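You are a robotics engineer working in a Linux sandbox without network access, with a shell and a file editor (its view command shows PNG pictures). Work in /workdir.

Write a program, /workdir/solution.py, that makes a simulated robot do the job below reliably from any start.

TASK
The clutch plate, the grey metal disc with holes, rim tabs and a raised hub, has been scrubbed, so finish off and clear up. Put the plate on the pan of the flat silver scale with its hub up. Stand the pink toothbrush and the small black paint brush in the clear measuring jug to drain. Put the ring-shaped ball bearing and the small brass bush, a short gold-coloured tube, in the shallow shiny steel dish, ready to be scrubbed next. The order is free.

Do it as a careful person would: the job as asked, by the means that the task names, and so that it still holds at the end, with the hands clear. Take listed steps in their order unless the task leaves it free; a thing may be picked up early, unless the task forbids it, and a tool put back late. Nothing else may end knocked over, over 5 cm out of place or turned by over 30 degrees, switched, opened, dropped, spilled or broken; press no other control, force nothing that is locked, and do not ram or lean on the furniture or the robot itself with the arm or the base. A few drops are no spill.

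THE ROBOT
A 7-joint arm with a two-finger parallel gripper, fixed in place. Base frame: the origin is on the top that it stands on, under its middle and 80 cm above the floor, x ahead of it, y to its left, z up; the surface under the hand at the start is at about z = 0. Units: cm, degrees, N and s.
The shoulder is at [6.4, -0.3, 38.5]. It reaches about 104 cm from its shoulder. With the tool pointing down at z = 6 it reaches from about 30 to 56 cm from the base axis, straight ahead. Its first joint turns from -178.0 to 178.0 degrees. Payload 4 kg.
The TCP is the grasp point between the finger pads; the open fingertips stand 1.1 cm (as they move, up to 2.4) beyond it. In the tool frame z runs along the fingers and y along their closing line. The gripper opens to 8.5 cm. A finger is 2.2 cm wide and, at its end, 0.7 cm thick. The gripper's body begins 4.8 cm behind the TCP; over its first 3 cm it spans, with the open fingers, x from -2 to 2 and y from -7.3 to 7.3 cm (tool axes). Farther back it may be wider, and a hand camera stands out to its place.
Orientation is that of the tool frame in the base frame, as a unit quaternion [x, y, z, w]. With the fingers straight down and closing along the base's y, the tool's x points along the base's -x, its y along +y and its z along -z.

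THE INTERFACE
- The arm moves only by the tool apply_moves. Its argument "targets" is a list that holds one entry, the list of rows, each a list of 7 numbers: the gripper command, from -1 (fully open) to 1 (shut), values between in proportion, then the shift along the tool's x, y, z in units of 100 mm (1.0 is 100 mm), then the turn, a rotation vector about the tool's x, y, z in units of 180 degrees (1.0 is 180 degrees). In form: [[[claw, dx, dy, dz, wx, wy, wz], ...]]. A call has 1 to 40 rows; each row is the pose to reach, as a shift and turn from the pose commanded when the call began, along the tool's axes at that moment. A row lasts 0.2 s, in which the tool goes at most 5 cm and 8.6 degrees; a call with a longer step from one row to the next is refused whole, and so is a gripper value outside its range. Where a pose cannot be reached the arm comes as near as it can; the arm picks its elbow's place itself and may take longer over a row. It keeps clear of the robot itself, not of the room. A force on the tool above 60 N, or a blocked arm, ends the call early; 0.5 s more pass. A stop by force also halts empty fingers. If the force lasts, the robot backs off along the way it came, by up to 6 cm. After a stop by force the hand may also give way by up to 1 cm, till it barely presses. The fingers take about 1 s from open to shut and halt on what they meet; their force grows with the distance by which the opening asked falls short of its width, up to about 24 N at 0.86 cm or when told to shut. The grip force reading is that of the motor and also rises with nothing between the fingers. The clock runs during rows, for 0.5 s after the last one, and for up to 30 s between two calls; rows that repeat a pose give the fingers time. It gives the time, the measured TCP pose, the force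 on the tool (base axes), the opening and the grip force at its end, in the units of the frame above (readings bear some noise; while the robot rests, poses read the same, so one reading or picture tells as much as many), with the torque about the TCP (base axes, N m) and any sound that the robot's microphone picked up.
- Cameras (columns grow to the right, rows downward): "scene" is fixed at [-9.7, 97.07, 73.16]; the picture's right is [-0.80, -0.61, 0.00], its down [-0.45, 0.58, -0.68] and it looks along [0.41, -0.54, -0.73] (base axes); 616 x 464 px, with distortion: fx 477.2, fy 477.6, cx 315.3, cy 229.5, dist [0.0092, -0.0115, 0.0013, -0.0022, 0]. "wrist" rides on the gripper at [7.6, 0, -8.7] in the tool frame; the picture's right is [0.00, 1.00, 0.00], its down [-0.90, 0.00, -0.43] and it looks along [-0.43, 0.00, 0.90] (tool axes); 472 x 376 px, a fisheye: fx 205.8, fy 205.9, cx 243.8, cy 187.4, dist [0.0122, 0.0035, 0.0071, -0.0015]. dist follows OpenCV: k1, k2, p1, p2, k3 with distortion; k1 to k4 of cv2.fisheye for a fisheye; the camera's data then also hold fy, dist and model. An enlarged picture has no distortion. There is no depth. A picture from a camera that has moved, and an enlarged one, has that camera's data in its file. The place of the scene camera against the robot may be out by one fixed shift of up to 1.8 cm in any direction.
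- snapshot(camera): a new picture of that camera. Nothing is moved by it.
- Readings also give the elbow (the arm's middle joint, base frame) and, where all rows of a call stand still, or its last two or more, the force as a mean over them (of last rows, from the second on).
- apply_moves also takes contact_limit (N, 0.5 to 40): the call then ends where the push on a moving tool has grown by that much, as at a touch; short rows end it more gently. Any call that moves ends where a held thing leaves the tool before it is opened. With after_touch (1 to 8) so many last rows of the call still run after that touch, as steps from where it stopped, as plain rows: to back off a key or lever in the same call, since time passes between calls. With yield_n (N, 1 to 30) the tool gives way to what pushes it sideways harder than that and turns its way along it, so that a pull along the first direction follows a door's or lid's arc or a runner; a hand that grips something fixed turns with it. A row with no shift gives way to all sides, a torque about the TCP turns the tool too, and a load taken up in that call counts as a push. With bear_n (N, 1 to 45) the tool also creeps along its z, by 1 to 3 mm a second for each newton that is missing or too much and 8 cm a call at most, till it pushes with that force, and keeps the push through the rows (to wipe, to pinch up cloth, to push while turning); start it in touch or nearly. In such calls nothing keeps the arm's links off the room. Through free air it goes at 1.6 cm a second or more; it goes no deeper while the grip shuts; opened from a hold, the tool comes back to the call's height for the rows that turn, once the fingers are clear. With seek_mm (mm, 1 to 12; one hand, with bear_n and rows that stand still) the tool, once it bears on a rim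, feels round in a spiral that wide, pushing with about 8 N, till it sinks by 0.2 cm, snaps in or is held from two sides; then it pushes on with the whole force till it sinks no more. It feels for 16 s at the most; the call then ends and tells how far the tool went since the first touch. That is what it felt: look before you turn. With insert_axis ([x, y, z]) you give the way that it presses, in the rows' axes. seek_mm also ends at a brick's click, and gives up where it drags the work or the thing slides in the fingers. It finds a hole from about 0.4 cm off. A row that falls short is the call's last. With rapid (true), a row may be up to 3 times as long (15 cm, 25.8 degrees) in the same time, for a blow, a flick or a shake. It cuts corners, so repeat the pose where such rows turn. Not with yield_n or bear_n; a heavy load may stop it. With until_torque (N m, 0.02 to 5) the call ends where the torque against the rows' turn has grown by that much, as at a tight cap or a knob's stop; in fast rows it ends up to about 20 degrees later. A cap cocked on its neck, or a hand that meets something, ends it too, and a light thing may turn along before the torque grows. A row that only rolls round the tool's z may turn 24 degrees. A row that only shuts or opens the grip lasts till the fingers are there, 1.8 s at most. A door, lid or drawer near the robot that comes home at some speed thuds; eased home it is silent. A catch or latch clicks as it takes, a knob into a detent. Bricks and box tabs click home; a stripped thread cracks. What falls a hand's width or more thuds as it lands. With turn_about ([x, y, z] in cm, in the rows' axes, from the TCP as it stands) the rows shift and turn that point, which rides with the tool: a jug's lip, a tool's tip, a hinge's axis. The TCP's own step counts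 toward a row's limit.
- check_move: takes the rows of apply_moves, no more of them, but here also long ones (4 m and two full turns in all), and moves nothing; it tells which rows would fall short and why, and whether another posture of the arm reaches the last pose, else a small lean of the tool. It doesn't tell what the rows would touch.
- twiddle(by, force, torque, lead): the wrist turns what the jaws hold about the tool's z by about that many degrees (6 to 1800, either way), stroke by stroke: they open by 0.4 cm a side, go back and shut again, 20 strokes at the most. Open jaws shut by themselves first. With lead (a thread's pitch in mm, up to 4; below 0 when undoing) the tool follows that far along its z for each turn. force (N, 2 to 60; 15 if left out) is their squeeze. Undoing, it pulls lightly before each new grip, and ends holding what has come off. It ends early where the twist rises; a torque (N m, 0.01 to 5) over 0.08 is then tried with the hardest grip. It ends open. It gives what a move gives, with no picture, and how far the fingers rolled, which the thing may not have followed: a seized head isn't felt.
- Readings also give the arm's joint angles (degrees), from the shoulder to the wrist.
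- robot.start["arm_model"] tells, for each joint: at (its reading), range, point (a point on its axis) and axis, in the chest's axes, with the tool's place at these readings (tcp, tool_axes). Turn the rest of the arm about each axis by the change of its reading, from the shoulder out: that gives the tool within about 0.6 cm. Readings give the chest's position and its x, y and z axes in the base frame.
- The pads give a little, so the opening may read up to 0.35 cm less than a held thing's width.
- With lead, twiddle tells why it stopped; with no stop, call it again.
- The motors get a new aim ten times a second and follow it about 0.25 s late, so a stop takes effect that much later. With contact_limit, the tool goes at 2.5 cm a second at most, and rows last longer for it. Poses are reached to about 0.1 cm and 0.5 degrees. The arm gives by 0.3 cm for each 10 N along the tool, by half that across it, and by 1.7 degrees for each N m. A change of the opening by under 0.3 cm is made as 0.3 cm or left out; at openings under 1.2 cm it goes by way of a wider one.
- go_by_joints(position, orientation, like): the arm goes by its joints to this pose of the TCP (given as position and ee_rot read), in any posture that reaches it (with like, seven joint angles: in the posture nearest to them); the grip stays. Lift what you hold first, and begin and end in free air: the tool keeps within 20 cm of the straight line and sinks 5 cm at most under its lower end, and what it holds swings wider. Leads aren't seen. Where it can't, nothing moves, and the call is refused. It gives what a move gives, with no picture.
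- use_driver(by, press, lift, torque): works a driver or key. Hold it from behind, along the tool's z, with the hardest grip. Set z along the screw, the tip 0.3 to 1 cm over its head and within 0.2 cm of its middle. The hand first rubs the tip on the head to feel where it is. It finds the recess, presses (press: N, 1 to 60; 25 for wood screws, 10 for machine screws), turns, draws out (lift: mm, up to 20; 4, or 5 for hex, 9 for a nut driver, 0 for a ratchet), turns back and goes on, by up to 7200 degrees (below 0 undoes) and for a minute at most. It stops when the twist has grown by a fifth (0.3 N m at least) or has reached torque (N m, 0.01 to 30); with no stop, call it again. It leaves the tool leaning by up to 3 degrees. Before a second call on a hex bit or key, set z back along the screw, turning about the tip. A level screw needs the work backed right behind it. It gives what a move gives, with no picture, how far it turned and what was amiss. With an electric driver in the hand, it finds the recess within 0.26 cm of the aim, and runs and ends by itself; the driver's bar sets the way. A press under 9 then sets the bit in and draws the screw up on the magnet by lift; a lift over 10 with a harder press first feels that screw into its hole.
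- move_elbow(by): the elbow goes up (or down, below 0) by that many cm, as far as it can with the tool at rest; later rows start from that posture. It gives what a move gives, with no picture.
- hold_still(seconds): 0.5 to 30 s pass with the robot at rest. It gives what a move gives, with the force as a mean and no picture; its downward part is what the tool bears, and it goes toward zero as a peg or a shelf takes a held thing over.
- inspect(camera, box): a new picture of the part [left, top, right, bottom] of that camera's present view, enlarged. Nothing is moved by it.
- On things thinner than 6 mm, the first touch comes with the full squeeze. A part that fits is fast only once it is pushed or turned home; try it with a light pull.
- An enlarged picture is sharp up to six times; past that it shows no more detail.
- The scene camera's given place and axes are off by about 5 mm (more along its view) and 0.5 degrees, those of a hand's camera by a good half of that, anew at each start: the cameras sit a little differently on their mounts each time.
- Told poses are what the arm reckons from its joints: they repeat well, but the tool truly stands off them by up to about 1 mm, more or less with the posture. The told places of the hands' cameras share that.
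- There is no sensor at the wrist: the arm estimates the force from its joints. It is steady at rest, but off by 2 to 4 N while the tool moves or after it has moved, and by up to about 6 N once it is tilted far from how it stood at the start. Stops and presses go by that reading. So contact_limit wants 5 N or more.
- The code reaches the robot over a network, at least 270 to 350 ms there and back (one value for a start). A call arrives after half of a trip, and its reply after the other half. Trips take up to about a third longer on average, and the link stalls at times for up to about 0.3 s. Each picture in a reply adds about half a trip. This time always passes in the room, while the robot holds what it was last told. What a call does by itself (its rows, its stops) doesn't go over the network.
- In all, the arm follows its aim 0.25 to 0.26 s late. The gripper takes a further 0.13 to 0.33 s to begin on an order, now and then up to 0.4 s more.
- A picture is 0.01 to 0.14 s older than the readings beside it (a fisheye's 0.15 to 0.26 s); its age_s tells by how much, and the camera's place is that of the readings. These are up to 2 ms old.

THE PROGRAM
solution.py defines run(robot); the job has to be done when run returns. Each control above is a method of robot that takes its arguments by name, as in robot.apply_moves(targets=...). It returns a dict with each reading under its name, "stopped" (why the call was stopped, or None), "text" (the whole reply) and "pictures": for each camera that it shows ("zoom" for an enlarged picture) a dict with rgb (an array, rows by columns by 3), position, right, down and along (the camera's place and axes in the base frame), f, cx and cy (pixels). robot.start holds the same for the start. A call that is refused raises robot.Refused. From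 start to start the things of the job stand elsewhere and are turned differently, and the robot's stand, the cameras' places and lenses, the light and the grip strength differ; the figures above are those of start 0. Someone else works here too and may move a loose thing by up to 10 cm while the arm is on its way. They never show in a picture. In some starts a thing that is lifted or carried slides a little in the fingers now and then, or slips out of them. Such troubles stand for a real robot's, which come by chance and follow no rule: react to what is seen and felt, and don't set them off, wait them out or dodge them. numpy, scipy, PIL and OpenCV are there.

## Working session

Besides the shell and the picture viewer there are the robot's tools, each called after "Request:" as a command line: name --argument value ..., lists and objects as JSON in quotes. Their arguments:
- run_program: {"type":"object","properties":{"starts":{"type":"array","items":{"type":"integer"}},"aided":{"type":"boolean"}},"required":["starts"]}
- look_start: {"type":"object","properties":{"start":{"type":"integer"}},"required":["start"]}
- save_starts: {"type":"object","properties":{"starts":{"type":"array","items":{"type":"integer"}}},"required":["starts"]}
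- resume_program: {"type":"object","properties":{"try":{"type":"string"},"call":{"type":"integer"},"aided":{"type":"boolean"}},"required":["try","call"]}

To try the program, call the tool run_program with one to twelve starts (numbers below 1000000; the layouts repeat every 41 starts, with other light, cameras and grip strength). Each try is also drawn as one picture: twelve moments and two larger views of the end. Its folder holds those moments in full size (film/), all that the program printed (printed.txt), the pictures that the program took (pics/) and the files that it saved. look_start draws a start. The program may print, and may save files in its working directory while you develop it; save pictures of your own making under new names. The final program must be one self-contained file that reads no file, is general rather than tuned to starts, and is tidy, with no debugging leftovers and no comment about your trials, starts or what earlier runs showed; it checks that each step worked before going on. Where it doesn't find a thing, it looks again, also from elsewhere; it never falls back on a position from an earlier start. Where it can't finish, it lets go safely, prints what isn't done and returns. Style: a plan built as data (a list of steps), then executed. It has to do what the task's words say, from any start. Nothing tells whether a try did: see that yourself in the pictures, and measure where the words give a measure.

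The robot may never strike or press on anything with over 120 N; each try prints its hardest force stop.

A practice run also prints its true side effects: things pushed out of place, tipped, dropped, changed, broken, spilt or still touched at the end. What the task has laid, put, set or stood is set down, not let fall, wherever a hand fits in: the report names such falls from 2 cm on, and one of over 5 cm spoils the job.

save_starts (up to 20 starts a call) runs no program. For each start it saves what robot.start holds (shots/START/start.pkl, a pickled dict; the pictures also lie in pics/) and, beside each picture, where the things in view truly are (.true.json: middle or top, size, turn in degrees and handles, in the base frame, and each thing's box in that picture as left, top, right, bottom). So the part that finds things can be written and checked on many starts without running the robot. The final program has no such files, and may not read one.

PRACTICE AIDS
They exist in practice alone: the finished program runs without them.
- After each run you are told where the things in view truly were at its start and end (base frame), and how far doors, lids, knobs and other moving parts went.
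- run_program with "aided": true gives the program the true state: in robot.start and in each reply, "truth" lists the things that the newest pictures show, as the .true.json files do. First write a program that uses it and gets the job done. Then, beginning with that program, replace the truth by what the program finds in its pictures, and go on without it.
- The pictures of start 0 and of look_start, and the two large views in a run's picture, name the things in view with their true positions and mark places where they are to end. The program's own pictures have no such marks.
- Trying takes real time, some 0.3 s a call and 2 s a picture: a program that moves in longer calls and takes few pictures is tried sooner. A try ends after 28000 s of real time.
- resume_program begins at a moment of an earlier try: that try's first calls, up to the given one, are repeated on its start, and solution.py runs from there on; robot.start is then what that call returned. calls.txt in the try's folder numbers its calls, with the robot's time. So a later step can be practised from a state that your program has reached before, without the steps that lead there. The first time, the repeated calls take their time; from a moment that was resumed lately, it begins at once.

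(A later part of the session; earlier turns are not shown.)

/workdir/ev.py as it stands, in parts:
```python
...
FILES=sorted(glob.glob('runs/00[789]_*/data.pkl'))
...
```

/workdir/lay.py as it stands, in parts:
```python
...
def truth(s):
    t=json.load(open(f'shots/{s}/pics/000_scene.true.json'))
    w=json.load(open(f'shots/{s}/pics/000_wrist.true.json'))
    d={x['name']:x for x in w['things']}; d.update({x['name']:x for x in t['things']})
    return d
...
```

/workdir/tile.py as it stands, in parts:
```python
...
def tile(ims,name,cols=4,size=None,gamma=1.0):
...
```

View /workdir/my/a.png

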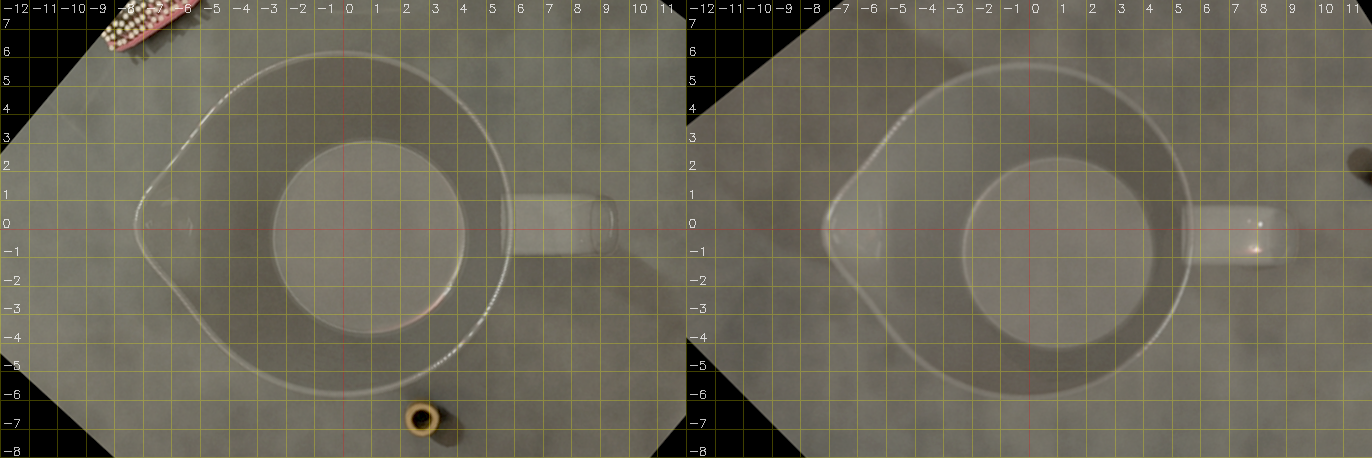

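```bash
cd /workdir && cat src/10_head.py src/20_shapes.py src/30_vision.py src/35_stereo.py
```

```text
"""Clear up after scrubbing the clutch plate.

The hand camera surveys the bench. Things are found by matching their outlines in enlarged pictures,
and the clutter round them is mapped by stereo. Each step of PLAN is then carried out as: look
closely, choose a grasp and a release that the arm reaches with room to spare, pick, carry, set
down, and look whether the thing is where it belongs.

Units are cm and degrees, in the robot's base frame. The bench top is z = 0.
"""
import itertools
from collections import namedtuple

import cv2
import numpy as np
from scipy import ndimage
from scipy.spatial import cKDTree
from scipy.spatial.transform import Rotation

UP = np.array([0.0, 0.0, 1.0])


# ------------------------------------------------------------------------------------- geometry

def heading(yaw):
    """Level unit vector(s) at an angle from the base's x axis."""
    a = np.radians(yaw)
    return np.stack([np.cos(a), np.sin(a), np.zeros_like(a)], -1)


def bearing_of(vector):
    return np.degrees(np.arctan2(vector[..., 1], vector[..., 0]))


def about(axis, angle):
    """Rotation matrix (or one for each angle) about a unit axis."""
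    return Rotation.from_rotvec(np.multiply.outer(angle, axis), degrees=True).as_matrix()


def length(vector):
    return np.linalg.norm(vector, axis=-1)


def grid(*axes):
    """All combinations of the axes' values, one to a row."""
    return np.stack(np.meshgrid(*axes, indexing="ij"), -1).reshape(-1, len(axes)).astype(float)


class Pose(namedtuple("Pose", "at axes")):
    """A rigid frame: its origin, and its axes as the columns of a matrix."""

    def place(self, points):
        return self.at + np.asarray(points) @ self.axes.T

    def then(self, other):
        return Pose(self.place(other.at), self.axes @ other.axes)

    def inverse(self):
        return Pose(-self.axes.T @ self.at, self.axes.T)

    def shifted(self, by):
        return Pose(self.at + by, self.axes)

    @property
    def yaw(self):
        return float(bearing_of(self.axes[:, 0]))


def level(at, yaw=0.0):
    return Pose(np.array(at, float), about(UP, yaw))


# ------------------------------------------------------------------------------ the things' looks
# A look is a table of probes in the thing's own frame (origin under its middle, x along it):
# point (3), direction of the edge there (3), and weights for edge, pink and gold.

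def edge(corners, z, weight=1.0):
    """Probes along a level polyline."""
    corners = np.asarray(corners, float)
    run = np.r_[0, np.cumsum(length(np.diff(corners, axis=0)))]
    marks = np.linspace(0, run[-1], max(int(run[-1] / 0.45), 12) + 1)
    ends = np.column_stack([np.interp(marks, run, c) for c in corners.T] + [np.full(len(marks), z)])
    along = np.diff(ends, axis=0)
    weights = np.tile([weight / len(along), 0, 0], (len(along), 1))
    return np.hstack([ends[:-1] + along / 2, along / length(along)[:, None], weights])


def circle(radius, x=0.0, y=0.0, arc=(0, 360)):
    return radius * heading(np.linspace(*arc, 49))[:, :2] + [x, y]


def oblong(x0, x1, half, corner=0.0):
    turns = [(x1 - corner, half - corner), (x0 + corner, half - corner),
             (x0 + corner, corner - half), (x1 - corner, corner - half)]
    points = np.vstack([circle(corner, x, y, (90 * i, 90 * i + 90)) for i, (x, y) in enumerate(turns)])
    return np.vstack([points, points[:1]])


def mirrored(side):
    side = np.array(side, float)
    return np.vstack([side[::-1] * [1, -1], side])


def tint(corners, z, pink=0.0, gold=0.0):
    """Probes along a level polyline that ask for a colour (or, with weights below 0, for its absence)."""
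    probes = edge(corners, z)
    probes[:, 6:] = probes[:, 6:7] * [0, pink, gold]
    return probes


TOOTHBRUSH_SIDE = [(-9.5, 0), (-9.3, 0.5), (-8.7, 0.7), (-3, 0.66), (0, 0.57), (2.5, 0.33), (3.7, 0.33), (4.6, 0.65)]
PAINT_BRUSH_SIDE = [(-8.8, 0), (-8.7, 0.4), (-8.3, 0.8), (-7.3, 1.1), (-6.5, 1.15), (-5, 1.0), (-3, 0.75),
                    (-2.2, 0.75), (-1.2, 1.05), (0, 1.55), (1.35, 1.9)]

# symmetry: the turn after which the look repeats (0 for a round thing); sure: the score that proves it.
Look = namedtuple("Look", "probes symmetry sure")
LOOKS = {
    "plate": Look(np.vstack([edge(circle(0.82), 3.4, 0.25), edge(circle(1.36), 3.4, 0.15), edge(circle(5.75), 0.6, 0.15)]
                            + [edge(circle(r), 0.6, 0.15) for r in (2.8, 4.5, 5.2)]), 0, 0.45),
    "scale": Look(np.vstack([edge(oblong(-11, 11, 8.45, 2), 1.8, 0.7), edge(oblong(-9.9, -7.5, 3), 1.8, 0.2),
                             edge(circle(0.88, -8.65, -5.5), 1.8, 0.1)]), 360, 0.45),
    "dish": Look(np.vstack([edge(circle(7.35), 4.2, 0.55), edge(circle(6.05), 0.5, 0.45),
                            edge(circle(4.7), 0.5, -0.3)]), 0, 0.45),
    "jug": Look(np.vstack([edge(circle(5.9), 14.5, 0.6), edge(circle(4.85), 0.4, 0.4),
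                           edge(circle(3.9), 0.4, -0.3)]), 0, 0.3),
    "bearing": Look(np.vstack([edge(circle(r), 1.5, 0.25) for r in (2.56, 2.22, 1.47, 1.12)]
                              + [edge(circle(3.6), 1.5, -0.4)]), 0, 0.55),
    "bush": Look(np.vstack([edge(circle(0.77), 2.2, 0.25), edge(circle(0.52), 2.2, 0.25),
                            tint(circle(0.65), 2.2, gold=0.5), tint(circle(2.2), 2.2, gold=-0.5)]), 0, 0.5),
    "toothbrush": Look(np.vstack([edge(mirrored(TOOTHBRUSH_SIDE), 0.6, 0.5), tint([(-9, 0), (4.4, 0)], 0.6, pink=0.5),
                                  tint(oblong(-10.5, 4.5, 1.6), 0.6, pink=-0.5)]), 360, 0.5),
    "paint brush": Look(np.vstack([edge(mirrored(PAINT_BRUSH_SIDE), 0.7, 0.45), edge(circle(0.32, -7.9), 1.1, 0.1),
                                   edge([(1.35, -1.8), (1.35, 1.8)], 1.1, 0.1), edge([(4.35, -1.8), (4.35, 1.8)], 1.1, 0.1)]
                                  + [edge([(1.4, y), (8.6, 1.03 * y)], 0.7, 0.08) for y in (-2, 2)]
                                  + [edge([(5, y), (8.4, y)], 1.1, 0.03) for y in (-1.2, 0, 1.2)]), 360, 0.4),
}


# --------------------------------------------------------------------------------------- vision

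def lookup(image, pixels):
    """Values of an image at an array (rows, columns, 2) of pixel places; 0 outside it."""
    pixels = pixels.astype(np.float32)
    parts = [cv2.remap(image, pixels[i:i + 30000], None, cv2.INTER_LINEAR) for i in range(0, len(pixels), 30000)]
    return np.concatenate(parts).reshape(*pixels.shape[:2], -1)


class View:
    """An enlarged picture, redrawn as it falls on the bench top, so that level circles stay circles.

    Its cues are the edge direction (cosine and sine of twice the angle), pink and gold.
    """

    def __init__(self, picture, hidden=None):
        self.eye = np.asarray(picture["position"], float)
        rows, columns = picture["rgb"].shape[:2]
        lens = np.array([[picture["f"], 0, picture["cx"]], [0, picture["f"], picture["cy"]], [0, 0, 1]])
        lens = lens @ np.array([picture["right"], picture["down"], picture["along"]])
        to_ray = np.linalg.inv(lens).T
        rays = np.c_[np.vstack([grid([0, columns], [0, rows]), [columns / 2, rows / 2]]), np.ones(5)] @ to_ray
        depth = self.eye[2] / np.maximum(-rays[:, 2], 1e-3)
        self.step = float(min(depth[4], 3 * self.eye[2]) / picture["f"])
        span = rays[:, :2] * depth[:, None]
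        middle = span[4] * self.step * picture["f"] / depth[4]
        span = self.eye[:2] + np.clip(span, middle - 450 * self.step, middle + 450 * self.step)
        self.corner = span.min(0)
        size = tuple(np.ceil(np.ptp(span, axis=0) / self.step).astype(int) + 1)
        to_picture = lens @ np.column_stack([[self.step, 0, 0], [0, self.step, 0], np.r_[self.corner, 0] - self.eye])

        def flatten(image, border):
            flags = cv2.INTER_LINEAR | cv2.WARP_INVERSE_MAP
            return cv2.warpPerspective(image.astype(np.float32), to_picture, size, flags=flags, borderMode=border)

        rays = np.c_[grid(range(rows), range(columns))[:, ::-1], np.ones(rows * columns)] @ to_ray
        free = rays[:, 2] < -0.2 * length(rays)
        if hidden:
            free &= ~hidden(self.eye, rays)
        seen = cv2.erode(flatten(free.reshape(rows, columns), cv2.BORDER_CONSTANT), np.ones((5, 5))) > 0.99
        self.seen = seen.astype(np.float32)
        light = cv2.GaussianBlur(np.log(flatten(picture["rgb"], cv2.BORDER_REPLICATE) + 12), (0, 0), 0.8)
        self.grey = light.mean(2)
        self.cues = np.zeros((*seen.shape, 4), np.float32)
        if seen.any():
            self.cues[seen] = np.dstack([*self.edges(light, seen), *self.colours(light, seen)])[seen]

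    @staticmethod
    def edges(light, seen):
        dx, dy = cv2.Sobel(light, -1, 1, 0), cv2.Sobel(light, -1, 0, 1)
        cosine, sine, power = (cv2.GaussianBlur(part.sum(2), (0, 0), 0.8)
                               for part in (dy * dy - dx * dx, -2 * dx * dy, dx * dx + dy * dy))
        power += 5 * np.median(power[seen]) + 1e-6
        return cosine / power, sine / power

    @staticmethod
    def colours(light, seen):
        red, yellow = light[..., 0] - light[..., 1], light[..., 1] - light[..., 2]
        red, yellow = red - np.median(red[seen]), yellow - np.median(yellow[seen])
        pink = (red - np.maximum(yellow, 0) - 0.15) / 0.2
        gold = np.minimum((yellow - 0.12) / 0.2, red / 0.1)
        return np.clip(pink, 0, 1), np.clip(gold, 0, 1)

    def pixels(self, points):
        spread = self.eye[2] / np.maximum(self.eye[2] - points[..., 2:], 1e-3)
        return (self.eye[:2] + (points[..., :2] - self.eye[:2]) * spread - self.corner) / self.step

    def match(self, probes, origins, axes):
        """For many poses of a look: the summed answer of its probes, and the share of them in view."""
        points = origins[:, None] + probes[:, :3] @ axes.transpose(0, 2, 1)
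        pixels = self.pixels(points)
        dx, dy = np.moveaxis(self.pixels(points + 0.1 * probes[:, 3:6] @ axes.transpose(0, 2, 1)) - pixels, -1, 0)
        cues = lookup(self.cues, pixels)
        aligned = (cues[..., 0] * (dx * dx - dy * dy) + cues[..., 1] * 2 * dx * dy) / (dx * dx + dy * dy + 1e-9)
        weight = np.maximum(probes[:, 6:].sum(1), 0)
        return (aligned @ probes[:, 6] + cues[..., 2] @ probes[:, 7] + cues[..., 3] @ probes[:, 8],
                lookup(self.seen, pixels)[..., 0] @ weight)


def score(views, probes, origins, axes):
    """How well poses of a look fit the views: about 0 for nothing there, up to 1."""
    answer, share = np.sum([view.match(probes, origins, axes) for view in views], axis=0)
    return answer / np.maximum(share, 0.75)


def refine(views, probes, poses_of, guess, steps):
    """Climb to the best pose near a guess. poses_of turns rows of parameters into origins and axes."""
    best, steps = np.array(guess, float), np.array(steps, float)
    offsets = grid(*[[0, -1, 1] if step else [0] for step in steps])
    shrunk = 0
    for _ in range(30):
        tries = best + offsets * steps / 2 ** shrunk
        scores = score(views, probes, *poses_of(tries))
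        best = tries[scores.argmax()]
        shrunk += scores.argmax() == 0
        if shrunk > 3:
            break
    return float(scores.max()), best


def lying(rows):
    """Poses of a thing on a level surface, from rows of x, y, z and yaw."""
    return rows[:, :3], about(UP, rows[:, 3])


def rough_scores(views, look, centre, radius, floor, step):
    """The best score and yaw of a look at each place of a square grid, with the views laid over one another."""
    pad = int(length(look.probes[:, :2]).max() / step) + 2
    marks = np.arange(-int(radius / step) - pad, int(radius / step) + pad + 1) * step
    places = np.dstack(np.meshgrid(marks + centre[0], marks + centre[1]))
    soft = [cv2.GaussianBlur(view.cues, (0, 0), 0.5 * step / view.step) for view in views]
    layers = {}
    for z in np.unique(look.probes[:, 2]):
        points = np.dstack([places, np.full(places.shape[:2], z + floor)])
        pixels = [view.pixels(points) for view in views]
        count = sum(lookup(view.seen, at) for view, at in zip(views, pixels))
        layers[z] = sum(lookup(cues, at) for cues, at in zip(soft, pixels)) / np.maximum(count, 1)
    best = np.full((len(marks) - 2 * pad,) * 2, -1.0)
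    best_yaw = np.zeros_like(best)
    for yaw in np.arange(0, max(look.symmetry, 1), min(120 / pad, 15)):
        total = 0
        for z, layer in layers.items():
            probes = look.probes[look.probes[:, 2] == z]
            x, y = np.round((probes[:, :3] @ about(UP, yaw).T)[:, :2] / step).astype(int).T + pad
            twice = heading(2 * (bearing_of(probes[:, 3:6]) + yaw))[:, :2]
            stamp = np.zeros((2 * pad + 1, 2 * pad + 1, 4), np.float32)
            np.add.at(stamp, (y, x), np.hstack([twice * probes[:, 6:7], probes[:, 7:]]))
            total = total + cv2.matchTemplate(layer, stamp, cv2.TM_CCORR)
        best_yaw[total > best] = yaw
        best = np.maximum(best, total)
    return places[pad:-pad, pad:-pad], best, best_yaw


Match = namedtuple("Match", "score pose")


def search(views, look, centre, radius, floor=0.0, step=0.2, count=4):
    """The best matches of a look on a level surface round a centre, best first."""
    places, rough, yaws = rough_scores(views, look, centre, radius, floor, step)
    peaks = np.argwhere(rough == ndimage.maximum_filter(rough, int(3 / step)))
    matches = []
    for row, column in peaks[np.argsort(-rough[tuple(peaks.T)])[:count]]:
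        guess = np.r_[places[row, column], floor, yaws[row, column]]
        showing = [view for view in views if view.match(look.probes, *lying(guess[None]))[1][0] > 0.15]
        for flip in (0, 180) if look.symmetry == 360 else (0,):
            if showing:
                value, best = refine(showing, look.probes, lying, guess + [0, 0, 0, flip],
                                     [step, step, 0, 2 if look.symmetry else 0])
                matches.append(Match(value, level(best[:3], best[3])))
    return sorted(matches, key=lambda match: -match.score)


def texture(views, places):
    """The fine grain of the bench as one camera place's views show it, and where they show it."""
    total, count = 0, 0
    for view in views:
        grain = cv2.GaussianBlur(view.grey, (0, 0), 0.1 / view.step) - cv2.GaussianBlur(view.grey, (0, 0), 0.8 / view.step)
        grain /= np.sqrt(cv2.GaussianBlur(grain * grain, (0, 0), 1.0 / view.step)) + 0.004
        pixels = view.pixels(places)
        total = total + lookup(grain * view.seen, pixels)[..., 0]
        count = count + lookup(view.seen, pixels)[..., 0]
    return np.clip(128 + 50 * total / np.maximum(count, 1), 0, 255).astype(np.uint8), count > 0.99


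def stereo(first, second, step=0.15, tallest=27.0):
    """Points of the surfaces that two sets of views show, taken from two places at the same height."""
    eye = first[0].eye
    baseline = (second[0].eye - eye) * [1, 1, 0]
    base = length(baseline)
    across, along = np.meshgrid(np.arange(-65, 65, step), np.arange(-60, 60, step))
    places = level(eye * [1, 1, 0], bearing_of(baseline)).place(np.dstack([across, along, 0 * along]))
    (left, in_left), (right, in_right) = texture(first, places), texture(second, places)
    most = int(base * tallest / (eye[2] - tallest) / step) // 16 * 16 + 32
    matcher = cv2.StereoSGBM_create(minDisparity=-16, numDisparities=most, blockSize=9, P1=600, P2=6000, disp12MaxDiff=1,
                                    uniquenessRatio=12, speckleWindowSize=200, speckleRange=1, preFilterCap=31)
    shift = matcher.compute(left, right).astype(np.float32) / 16
    back = np.dstack(np.meshgrid(np.arange(left.shape[1]), np.arange(left.shape[0]))) - shift[..., None] * [1, 0]
    a, b = left.astype(np.float32) - 128, lookup(right, back)[..., 0].astype(np.float32) - 128
    agree = cv2.blur(a * b, (15, 15)) / np.sqrt(cv2.blur(a * a, (15, 15)) * cv2.blur(b * b, (15, 15)) + 1)
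    both = in_left & (lookup(in_right.astype(np.uint8), back)[..., 0] > 0)
    good = (shift > -16) & (agree > 0.6) & (cv2.erode(both.astype(np.uint8), np.ones((9, 9))) > 0)
    share = shift[good] * step / (base + shift[good] * step)
    return places[good] + (eye - places[good]) * share[:, None]
```

```bash
cd /workdir && cat src/collect.py && cat ev.py && cat tile.py && cat lay.py && ls runs
```

```text
import numpy as np, pickle, time, cv2
from scipy.spatial.transform import Rotation as Rot
SH=np.array([6.0,0,38.5]); CAM=np.array([7.6,0,-8.7])
def fish(c,P):
    P=np.asarray(P,float)-c['position']
    x,y,z=P@c['right'],P@c['down'],P@c['along']
    r=np.hypot(x,y); th=np.arctan2(r,z); k=c['dist']
    td=th*(1+k[0]*th**2+k[1]*th**4+k[2]*th**6+k[3]*th**8); s=td/np.maximum(r,1e-9)
    return np.array([c['cx']+c['f']*x*s,c['cy']+c['fy']*y*s]).T
def ori(yaw,tilt):
    a,t=np.radians(yaw),np.radians(tilt)
    d=np.array([np.cos(a),np.sin(a),0]); Z=np.array([0,0,1.])
    z=-np.cos(t)*Z+np.sin(t)*d; x=np.cos(t)*d+np.sin(t)*Z
    return np.column_stack([x,np.cross(z,x),z])
def polar(p,R):
    v=p[:2]-SH[:2]; az=np.arctan2(v[1],v[0]); L=Rot.from_euler('z',-az).as_matrix()@R
    ax=np.cross([0,0,-1],L[:,2]); s=np.linalg.norm(ax); sw=ax*np.arctan2(s,-L[2,2])/max(s,1e-9)
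    x=Rot.from_rotvec(-sw).apply(L[:,0])
    return np.array([az,np.linalg.norm(v),p[2],sw[0],sw[1],np.arctan2(x[1],x[0])])
def unpolar(c):
    R=(Rot.from_euler('z',c[0])*Rot.from_rotvec([c[3],c[4],0])).as_matrix()@ori(np.degrees(c[5]),0)
    return np.array([SH[0]+c[1]*np.cos(c[0]),c[1]*np.sin(c[0]),c[2]]),R
def run(robot):
    truth={t['name']:t for t in robot.start['truth']}
    sc=robot.start['pictures']['scene']
    aim=sc['position']-sc['along']*sc['position'][2]/sc['along'][2]-SH
    az0=np.degrees(np.arctan2(aim[1],aim[0]))
    st=[robot.start]; f=open('log.txt','w')
    def go(p,R):
        r=st[0]; p0=np.array(r['position']); R0=Rot.from_quat(r['ee_rot']).as_matrix()
        a,b=polar(p0,R0),polar(p,R)
        for n in range(2,80):
            ps=[unpolar(a+(b-a)*t) for t in np.linspace(0,1,n+1)]
            if max(max(np.linalg.norm(u[0]-v[0])/4.5,Rot.from_matrix(u[1].T@v[1]).magnitude()/np.radians(8)) for u,v in zip(ps,ps[1:]))<1: break
        rows=[[-1.,*map(float,R0.T@(q-p0)/10),*map(float,Rot.from_matrix(R0.T@Q).as_rotvec()/np.pi)] for q,Q in ps[1:]]
        rows+=[rows[-1]]*2
        c=robot.check_move(targets=[rows])
        if 'every row' not in c['text']: print(c['text'],file=f)
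        r=robot.apply_moves(targets=[rows]); 
        print(np.round(p),n,np.round(np.array(r['position'])-p,2),r['joint angles'],r['stopped'],r['clock'],file=f)
        if abs(r['joint angles'][2])>25:
            r=robot.move_elbow(by=15); print('  elbow',r['joint angles'],r['text'][:80].replace('\n',' '),r['clock'],file=f)
        st[0]=r; f.flush()
        return r
    data={'survey':[],'close':[],'scene':sc}
    def note(z):
        for t in z['truth']: truth[t['name']]=t
        return z['pictures']['zoom']
    order=np.arange(-3,4)*13.
    if robot.start['joint angles'][0]>az0: order=order[::-1]
    for da in order:
        az=np.clip(az0,-72,46)+da; a=np.radians(az); R=ori(az,13)
        cam=np.array([6+52*np.cos(a),52*np.sin(a),56])
        r=go(cam-R@CAM,R)
        tiles=[note(robot.inspect(camera='wrist',box=b)) for b in ([124,20,249,135],[239,20,364,135],[124,125,249,250],[239,125,364,250])]
        data['survey'].append(dict(tiles=tiles,p=r['position'],q=r['ee_rot'],gap=r['finger_gap']))
    names=['measuring jug','toothbrush','oil brush','clutch plate','brass bush','ball bearing','parts scale pan','bolt dish']
    if order[0]<0: names=names[::-1]
    for n in names:
        if n not in truth: print('no',n); continue
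        t=truth[n]; P=np.array(t.get('centre',t.get('top'))); v=P[:2]-SH[:2]; rr=np.linalg.norm(v); az=np.degrees(np.arctan2(v[1],v[0]))
        H=46 if 'jug' in n else 40
        rho=np.clip(rr+3,36,76); tilt=max(0,14+np.degrees(np.arctan2(rr-rho,H)))
        R=ori(az,tilt); cam=np.r_[SH[:2]+v/rr*rho,H]
        r=go(cam-R@CAM,R)
        c=robot.snapshot(camera='wrist')['pictures']['wrist']
        half={'brass bush':7,'ball bearing':8,'clutch plate':11,'bolt dish':12,'parts scale pan':17}.get(n,14)
        ring=np.array([[P[0]+half*np.cos(b),P[1]+half*np.sin(b),P[2]] for b in np.arange(0,6.28,.4)])
        uv=fish(c,ring); box=[int(max(0,uv[:,0].min())),int(max(0,uv[:,1].min())),int(min(471,uv[:,0].max())),int(min(375,uv[:,1].max()))]
        data['close'].append(dict(name=n,tiles=[note(robot.inspect(camera='wrist',box=box))],p=r['position'],q=r['ee_rot'],gap=r['finger_gap'],truth=truth[n],box=box))
    data['truth']=truth
    pickle.dump(data,open('data.pkl','wb'))
import pickle,glob,time,sys
for f in ['10_head','20_shapes','30_vision']: exec(open(f'src/{f}.py').read())
FILES=sorted(glob.glob('runs/00[789]_*/data.pkl'))
TN={'plate':'clutch plate','scale':'parts scale pan','dish':'bolt dish','jug':'measuring jug','bearing':'ball bearing','bush':'brass bush','toothbrush':'toothbrush','paint brush':'oil brush'}
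def true(T,n):
    t=T[TN[n]]; p=np.array(t.get('centre',t.get('top')),float); y=t['yaw']
    if n=='jug': p=p-1.5*heading(y)
    if n=='scale': y+=90; p=p-1.8*heading(y)
    p[2]=0; return p,y
def hid(s):
    tool=Pose(np.array(s['p']),Rotation.from_quat(s['q']).as_matrix())
    def hidden(eye,rays):
        e=tool.inverse().place(eye); r=rays@tool.axes; out=np.zeros(len(r),bool)
        for x in (1.6,-1.4):
            k=(x-e[0])/np.minimum(r[:,0],-1e-6); y=np.abs(e[1]+k*r[:,1]); z=e[2]+k*r[:,2]
            out|=(z<1.6)&(y<8)&((y>s['gap']/2-.4)|(z<-2))
        return out
    return hidden
def rep(ms,p,y,n):
    good=[m for m in ms if length(m.pose.at[:2]-p[:2])<1.2 and (LOOKS[n].symmetry==0 or abs((m.pose.yaw-y+180)%360-180)<10)]
    bad=[m.score for m in ms if not any(m is g for g in good)]
    return (good[0].score if good else 0),max(bad+[0]),(good[0] if good else None)
if __name__=='__main__':
  names=sys.argv[2].split(',') if len(sys.argv)>2 else list(LOOKS)
  print(' '*14,' '.join(f'{n[:11]:11s}' for n in names))
  for f in FILES:
    D=pickle.load(open(f,'rb')); T=D['truth']; t0=time.time(); line=''
    if sys.argv[1]=='s':
        vs=[View(t,hid(s)) for s in D['survey'] for t in s['tiles']]
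        c=np.mean([v.eye for v in vs],0)*1.15
        for n in names:
            a,b,m=rep(search(vs,LOOKS[n],c,62,step=.3,count=6),*true(T,n),n); line+=f'{a:.2f}/{b:.2f}   '
    else:
        for n in names:
            s=[c for c in D['close'] if c['name']==TN[n]][0]; p,y=true(T,n)
            a,b,m=rep(search([View(s['tiles'][0],hid(s))],LOOKS[n],p,12),p,y,n); line+=f'{a:.2f}/{b:.2f}'
            line+=f'({length(m.pose.at-p)*10:.0f})' if m else '(-)'
    print(f[5:16].ljust(14),line,f'{time.time()-t0:.0f}s',flush=True)
import cv2,numpy as np,sys
def tile(ims,name,cols=4,size=None,gamma=1.0):
    out=[]
    for im in ims:
        if size: 
            s=size/max(im.shape[:2]); im=cv2.resize(im,None,fx=s,fy=s,interpolation=cv2.INTER_AREA if s<1 else cv2.INTER_CUBIC)
        if im.ndim==2: im=cv2.cvtColor(im,cv2.COLOR_GRAY2BGR)
        if gamma!=1: im=(255*(im/255.)**gamma).astype(np.uint8)
        out.append(im)
    h=max(i.shape[0] for i in out); w=max(i.shape[1] for i in out)
    out=[cv2.copyMakeBorder(i,0,h-i.shape[0],0,w-i.shape[1],0) for i in out]
    while len(out)%cols: out.append(np.zeros_like(out[0]))
    cv2.imwrite(name,np.vstack([np.hstack(out[i:i+cols]) for i in range(0,len(out),cols)]))
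import json,pickle,glob,numpy as np
def truth(s):
    t=json.load(open(f'shots/{s}/pics/000_scene.true.json'))
    w=json.load(open(f'shots/{s}/pics/000_wrist.true.json'))
    d={x['name']:x for x in w['things']}; d.update({x['name']:x for x in t['things']})
    return d
if __name__=='__main__':
  allo={}
  for s in range(60):
    d=truth(s); st=pickle.load(open(f'shots/{s}/start.pkl','rb'))
    sc=d.get('parts scale pan')
    if sc is None: print(s,'no scale'); continue
    a=np.radians(sc['yaw']+90); R=np.array([[np.cos(a),np.sin(a)],[-np.sin(a),np.cos(a)]])
    o=np.array(sc['top'][:2])
    f=lambda p: R@(np.array(p[:2])-o)
    line=f"{s:2d} rot{sc['yaw']+90:5.0f} base({f([0,0])[0]:4.0f},{f([0,0])[1]:4.0f}) scale r{np.hypot(*o):3.0f}|"
    for n in ['clutch plate','bolt dish','ball bearing','brass bush','measuring jug','oil brush','toothbrush']:
        if n in d:
            p=f(d[n]['centre']); line+=f" {n.split()[-1][:4]}({p[0]:3.0f},{p[1]:3.0f},{(d[n]['yaw']-sc['yaw']-90+180)%360-180:4.0f}) r{np.hypot(*d[n]['centre'][:2]):2.0f}"
            if d[n]['tilt']>4: line+='TILT'
        else: line+=' '+n+' MISSING'
    for n,x in d.items():
        if 'centre' in x: allo.setdefault(n,(np.round(f(x['centre']),1),x['centre'][2],x.get('size'),None if 'yaw' not in x else x['yaw']-sc['yaw']-90))
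    if s<44: print(line)
  for n,v in allo.items(): print(n,v)
004_start0
005_start0
006_start0
007_start2
008_start0
008_start11
008_start22
008_start26
008_start3
008_start34
008_start35
008_start5
008_start6
008_start7
008_start8
008_start9
009_start0
009_start22
009_start5
009_start6
009_start7
```

View /workdir/start0/pics/000_scene.png

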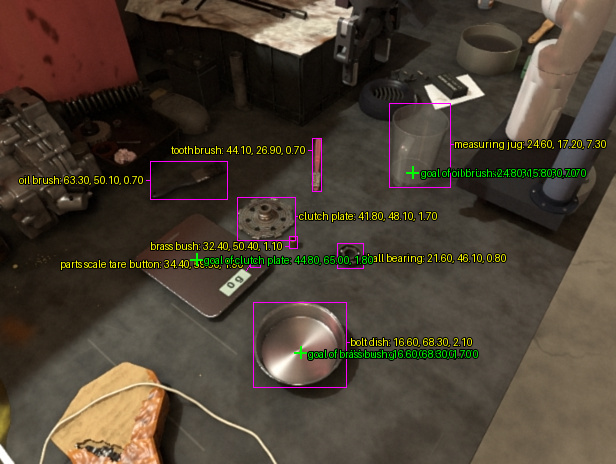

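```bash
cd /workdir && python3 - <<'E'
from lay import *
d=truth(0)
for n in ['clutch plate','bolt dish','ball bearing','brass bush','measuring jug','oil brush','toothbrush','parts scale pan']: print(d[n])
print([k for k in d])
for s in range(41):
    d=truth(s); line=f'{s:2d}'
    for n in ['parts scale pan','clutch plate','bolt dish','ball bearing','brass bush','measuring jug','oil brush','toothbrush']:
        t=d[n]; p=np.array(t.get('centre',t.get('top')))[:2]-[6,0]; az=np.degrees(np.arctan2(p[1],p[0]))
        line+=f" {n.split()[-1][:2]}{np.hypot(*p):3.0f}/{az:4.0f}"
        if n in('measuring jug','oil brush','toothbrush'): line+=f"/{(t['yaw']-az+180)%360-180:4.0f}"
    print(line)
E
```

```text
{'name': 'clutch plate', 'centre': [41.8, 48.1, 1.7], 'size': [12.3, 12.3, 3.4], 'yaw': 5.0, 'tilt': 0, 'foot_top_z': [0.0, 3.4], 'box': [237, 197, 295, 240]}
{'name': 'bolt dish', 'centre': [16.6, 68.3, 2.1], 'size': [15.0, 14.6, 4.2], 'yaw': -81.0, 'tilt': 0, 'foot_top_z': [0.0, 4.2], 'box': [253, 302, 346, 387]}
{'name': 'ball bearing', 'centre': [21.6, 46.1, 0.8], 'size': [5.2, 5.2, 1.5], 'yaw': 139.0, 'tilt': 0, 'foot_top_z': [0.0, 1.5], 'box': [337, 243, 363, 268]}
{'name': 'brass bush', 'centre': [32.4, 50.4, 1.1], 'size': [1.6, 1.6, 2.2], 'yaw': -110.0, 'tilt': 0, 'foot_top_z': [0.0, 2.2], 'box': [289, 236, 297, 248]}
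{'name': 'measuring jug', 'centre': [24.6, 17.2, 7.3], 'size': [17.3, 12.0, 14.5], 'yaw': 99.0, 'tilt': 0, 'foot_top_z': [0.0, 14.5], 'handles': [[23.4, 25.2, 8.0]], 'box': [389, 103, 450, 187]}
{'name': 'oil brush', 'centre': [63.3, 50.1, 0.7], 'size': [17.6, 4.1, 1.3], 'yaw': -107.0, 'tilt': 0, 'foot_top_z': [0.0, 1.3], 'handles': [[64.8, 55.0, 0.6]], 'box': [150, 161, 227, 199]}
{'name': 'toothbrush', 'centre': [44.1, 26.9, 0.7], 'size': [19.0, 1.6, 1.5], 'yaw': 125.0, 'tilt': 3, 'foot_top_z': [0.0, 1.5], 'box': [312, 138, 321, 191]}
{'name': 'parts scale pan', 'top': [44.8, 65.0, 1.8], 'size': [14.6, 14.0], 'yaw': -90.0}
['clutch plate', 'parts scale pan', 'toothbrush', 'measuring jug', 'oil brush', 'ball bearing', 'bolt dish', 'brass bush', 'parts scale tare button']
 0 pa 76/  59 pl 60/  53 di 69/  81 be 49/  71 bu 57/  62 ju 25/  43/  56 br 76/  41/-148 to 47/  35/  90
 1 pa 77/  13 pl 58/   6 di 70/  34 be 39/  26 bu 56/  20 ju 29/   1/  54 br 71/  -6/  74 to 48/ -10/  90
 2 pa 86/  17 pl 68/  13 di 82/  34 be 53/  18 bu 41/  -2 ju 31/   3/  45 br 70/ -10/-165 to 55/  -2/  82
 3 pa 67/  55 pl 48/  49 di 65/  79 be 25/  45 bu 35/  70 ju 23/   4/ -94 br 60/  30/-140 to 42/  24/ 101
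 4 pa 77/  13 pl 61/   6 di 65/  32 be 31/  12 bu 49/  16 ju 28/ -19/-116 br 63/ -16/  25 to 48/ -10/  90
 5 pa 90/ -78 pl 70/ -79 di 88/ -62 be 66/ -69 bu 46/ -80 ju 37/ -98/  51 br 81/ -93/ -36 to 61/ -97/  87
 6 pa 80/  61 pl 64/  55 di 63/  74 be 43/  59 bu 50/  73 ju 28/  36/-126 br 65/  31/-127 to 50/  40/  85
 7 pa 87/ -31 pl 67/ -33 di 82/ -11 be 62/ -17 bu 26/ -47 ju 36/ -55/-125 br 75/ -54/ -12 to 57/ -51/  86
 8 pa 71/  57 pl 57/  45 di 69/  77 be 51/  65 bu 43/  76 ju 24/  16/-106 br 65/  30/  68 to 44/  30/  95
 9 pa 77/  13 pl 50/  15 di 65/  32 be 30/  13 bu 39/   3 ju 28/ -19/-116 br 77/  -5/-113 to 48/ -10/  90
10 pa 71/  57 pl 54/  44 di 66/  78 be 52/  71 bu 28/  64 ju 24/  16/-106 br 67/  31/-160 to 44/  30/  95
11 pa 86/  17 pl 50/  18 di 83/  35 be 61/  32 bu 59/  25 ju 27/  -5/-137 br 82/  -5/  56 to 55/  -2/  82
12 pa 77/  13 pl 61/   5 di 71/  34 be 48/  29 bu 56/  27 ju 28/ -19/-116 br 68/  -5/  51 to 48/ -10/  90
13 pa 77/  13 pl 58/  11 di 71/  34 be 41/   2 bu 40/  27 ju 28/  -8/ -44 br 68/  -8/  64 to 48/ -10/  90
14 pa 80/  61 pl 52/  67 di 77/  81 be 62/  79 bu 38/  31 ju 31/  44/-124 br 71/  43/ 165 to 50/  40/  85
15 pa 76/  59 pl 60/  51 di 71/  79 be 53/  75 bu 44/  76 ju 26/  27/-117 br 65/  31/ -44 to 47/  35/  90
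16 pa 69/   9 pl 52/   1 di 57/  32 be 43/  20 bu 42/  29 ju 25/ -24/ -97 br 62/ -19/  47 to 44/ -21/ 101
17 pa 77/  13 pl 60/   4 di 75/  34 be 44/  26 bu 58/  23 ju 29/  -5/-151 br 71/ -12/ -94 to 48/ -10/  90
18 pa 71/  57 pl 59/  46 di 66/  79 be 50/  67 bu 41/  55 ju 24/  16/-106 br 63/  27/-144 to 44/  30/  95
19 pa 67/  55 pl 50/  48 di 63/  80 be 34/  64 bu 48/  73 ju 23/   4/ -94 br 62/  22/  76 to 42/  24/ 101
20 pa 76/  59 pl 60/  49 di 70/  80 be 55/  67 bu 40/  69 ju 26/  27/-117 br 71/  38/  22 to 47/  35/  90
21 pa 77/  13 pl 60/   7 di 75/  34 be 41/  18 bu 58/  26 ju 31/ -10/  61 br 73/  -7/-115 to 48/ -10/  90
22 pa 71/  57 pl 57/  45 di 61/  79 be 41/  75 bu 35/  46 ju 24/  16/-106 br 63/  23/  62 to 44/  30/  95
23 pa 80/  61 pl 60/  55 di 75/  82 be 59/  74 bu 59/  68 ju 29/  43/ 143 br 69/  40/  79 to 50/  40/  85
24 pa 77/  13 pl 65/   3 di 73/  35 be 43/  25 bu 36/   2 ju 28/ -19/-116 br 66/ -17/ 113 to 48/ -10/  90
25 pa 80/  61 pl 59/  61 di 78/  81 be 56/  74 bu 49/  53 ju 28/  36/-126 br 83/  48/  33 to 50/  40/  85
26 pa 77/  13 pl 63/   4 di 76/  33 be 57/  20 bu 34/  17 ju 28/ -19/-116 br 63/ -18/ 101 to 48/ -10/  90
27 pa 69/   9 pl 56/  -6 di 57/  30 be 43/  18 bu 37/  25 ju 25/ -22/ -92 br 70/ -14/ -88 to 44/ -21/ 101
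28 pa 71/  57 pl 56/  48 di 58/  78 be 43/  73 bu 50/  59 ju 24/  16/-106 br 74/  35/  43 to 44/  30/  95
29 pa 76/  59 pl 58/  52 di 69/  81 be 58/  68 bu 30/  66 ju 26/  27/-117 br 70/  32/  81 to 47/  35/  90
30 pa 61/   3 pl 49/ -11 di 53/  29 be 36/   1 bu 33/  -9 ju 26/ -62/ -73 br 59/ -33/-128 to 41/ -34/ 114
31 pa 80/  61 pl 57/  58 di 70/  79 be 57/  77 bu 46/  64 ju 28/  36/-126 br 69/  34/ -96 to 50/  40/  85
32 pa 80/  61 pl 66/  52 di 75/  80 be 52/  68 bu 46/  65 ju 28/  36/-126 br 67/  32/   5 to 50/  40/  85
33 pa 71/  57 pl 54/  51 di 66/  80 be 44/  70 bu 44/  61 ju 28/  41/-140 br 61/  26/-148 to 44/  30/  95
34 pa 86/  17 pl 70/   8 di 59/  22 be 47/   9 bu 39/  21 ju 33/  -3/-132 br 76/  -6/-162 to 55/  -2/  82
35 pa 86/  17 pl 67/  11 di 78/  36 be 60/  22 bu 34/  16 ju 40/   6/-140 br 83/   3/-152 to 55/  -2/  82
36 pa 76/  59 pl 57/  52 di 64/  80 be 41/  65 bu 42/  52 ju 26/  27/-117 br 63/  32/-153 to 47/  35/  90
37 pa 80/  61 pl 64/  51 di 79/  80 be 42/  53 bu 60/  73 ju 27/  48/  38 br 66/  31/ -75 to 50/  40/  85
38 pa 77/  13 pl 62/   5 di 65/  32 be 54/  19 bu 46/  29 ju 28/ -19/-116 br 72/ -12/  71 to 48/ -10/  90
39 pa 86/  17 pl 63/  15 di 83/  35 be 66/  28 bu 32/  17 ju 33/  -3/-132 br 69/  -9/ -94 to 55/  -2/  82
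40 pa 67/  55 pl 56/  42 di 47/  73 be 28/  40 bu 39/  56 ju 23/   4/ -94 br 59/  20/-150 to 42/  24/ 101
```

```bash
cd /workdir && cat t4.py; cat runs/009_start0/calls.txt | head -8; ls runs/009_start0 my | head -70
```

```text
from ev import *
from tile import tile
exec(open('src/35_stereo.py').read())
out=[]
for f in [FILES[i] for i in (1,2,6,7,8,9)]:
    D=pickle.load(open(f,'rb')); T=D['truth']; t0=time.time()
    vs=[[View(t,hid(s)) for t in s['tiles']] for s in D['survey']]
    clouds=[stereo(a,b) for a,b in zip(vs,vs[1:])]
    p,y=true(T,'scale'); B=level(p+1.8*heading(y),y).inverse()
    H=np.full((130,130),-1.)
    for c in clouds:
        c=B.place(c); ij=np.floor(np.c_[c[:,0]+65,c[:,1]+95,c[:,2]+.5]).astype(int)
        ok=((ij[:,:2]>=0)&(ij[:,:2]<130)).all(1); u,n=np.unique(ij[ok],axis=0,return_counts=True); u=u[n>=8]
        np.maximum.at(H,(u[:,1],u[:,0]),u[:,2])
    im=cv2.applyColorMap(np.clip(H*10+10,0,255).astype('u1'),cv2.COLORMAP_TURBO); im[H<0]=0
    out.append(cv2.resize(im[::-1],None,fx=4,fy=4,interpolation=0)); print(f,time.time()-t0)
tile(out,'my/a.png',3)
1 0.3 s check_move
2 6.0 s apply_moves
3 7.2 s move_elbow
4 7.5 s inspect
5 8.1 s inspect
6 8.7 s inspect
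7 9.2 s inspect
8 9.7 s check_move
my:
a.png
b.png
c.png
s0.png
s1.png
w0.png

runs/009_start0:
calls.txt
data.pkl
film
film.png
log.txt
pics
printed.txt
solution.py
```

```bash
cd /workdir && python3 - <<'E'
import pickle,numpy as np
for s in (0,1,5,30,47,59):
    st=pickle.load(open(f'shots/{s}/start.pkl','rb'))
    print(s,st['chest position'],st['position'],st['joint angles'],[np.round(j['point'],1).tolist() for j in st['arm_model']['joints'][:2]] if isinstance(st['arm_model'],dict) and 'joints' in st['arm_model'] else list(st['arm_model'])[:3])
print({k:(v if k!='rgb' else v.shape) for k,v in st['pictures']['wrist'].items()})
E
python3 - <<'E'
import sys; sys.path.insert(0,'/workdir')
import os; os.chdir('/workdir')
from ev import *
from tile import tile
D=pickle.load(open(FILES[0],'rb'))
ims=[]
for f in (FILES[0],FILES[6]):
  D=pickle.load(open(f,'rb'))
  for n in ('measuring jug','toothbrush','oil brush','clutch plate'):
    ims.append([c for c in D['close'] if c['name']==n][0]['tiles'][0]['rgb'][...,::-1])
tile(ims,'my/a.png',4,size=400,gamma=.7)
E
```

```text
0 [-0.0, 0.01, 38.48] [26.83, 37.35, 35.85] [56.5, 19.0, -5.8, 92.6, 2.0, 68.5, 117.3] ['at', 'range', 'point']
1 [0.0, 0.01, 38.48] [47.17, -26.94, 38.47] [-15.1, 27.5, 29.8, 77.3, -13.5, 78.8, -135.2] ['at', 'range', 'point']
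5 [0.0, 0.01, 38.48] [-2.26, -45.95, 37.25] [-96.9, 23.0, 5.2, 83.6, -2.1, 73.3, -77.8] ['at', 'range', 'point']
30 [0.0, -0.0, 38.46] [41.3, 35.38, 41.27] [46.7, 26.4, 3.2, 70.8, -1.5, 82.8, 136.3] ['at', 'range', 'point']
47 [-0.0, -0.0, 38.48] [34.59, 32.53, 43.21] [46.9, 16.9, -2.2, 81.5, 0.7, 81.6, 130.8] ['at', 'range', 'point']
59 [0.01, 0.01, 38.48] [44.31, 5.22, 46.5] [-43.3, 32.3, -88.1, 83.0, 32.4, 94.9, 138.6] ['at', 'range', 'point']
{'position': array([36.61,  5.27, 55.15]), 'right': array([0.0019, 1.    , 0.0011]), 'down': array([ 0.9017, -0.0021,  0.4322]), 'along': array([ 4.322e-01,  2.000e-04, -9.017e-01]), 'f': 205.8, 'cx': 243.8, 'cy': 187.4, 'fy': 205.9, 'dist': array([ 0.0122,  0.0035,  0.0071, -0.0015]), 'model': 'fisheye', 'age_s': 0.186, 'rgb': (376, 472, 3)}
```

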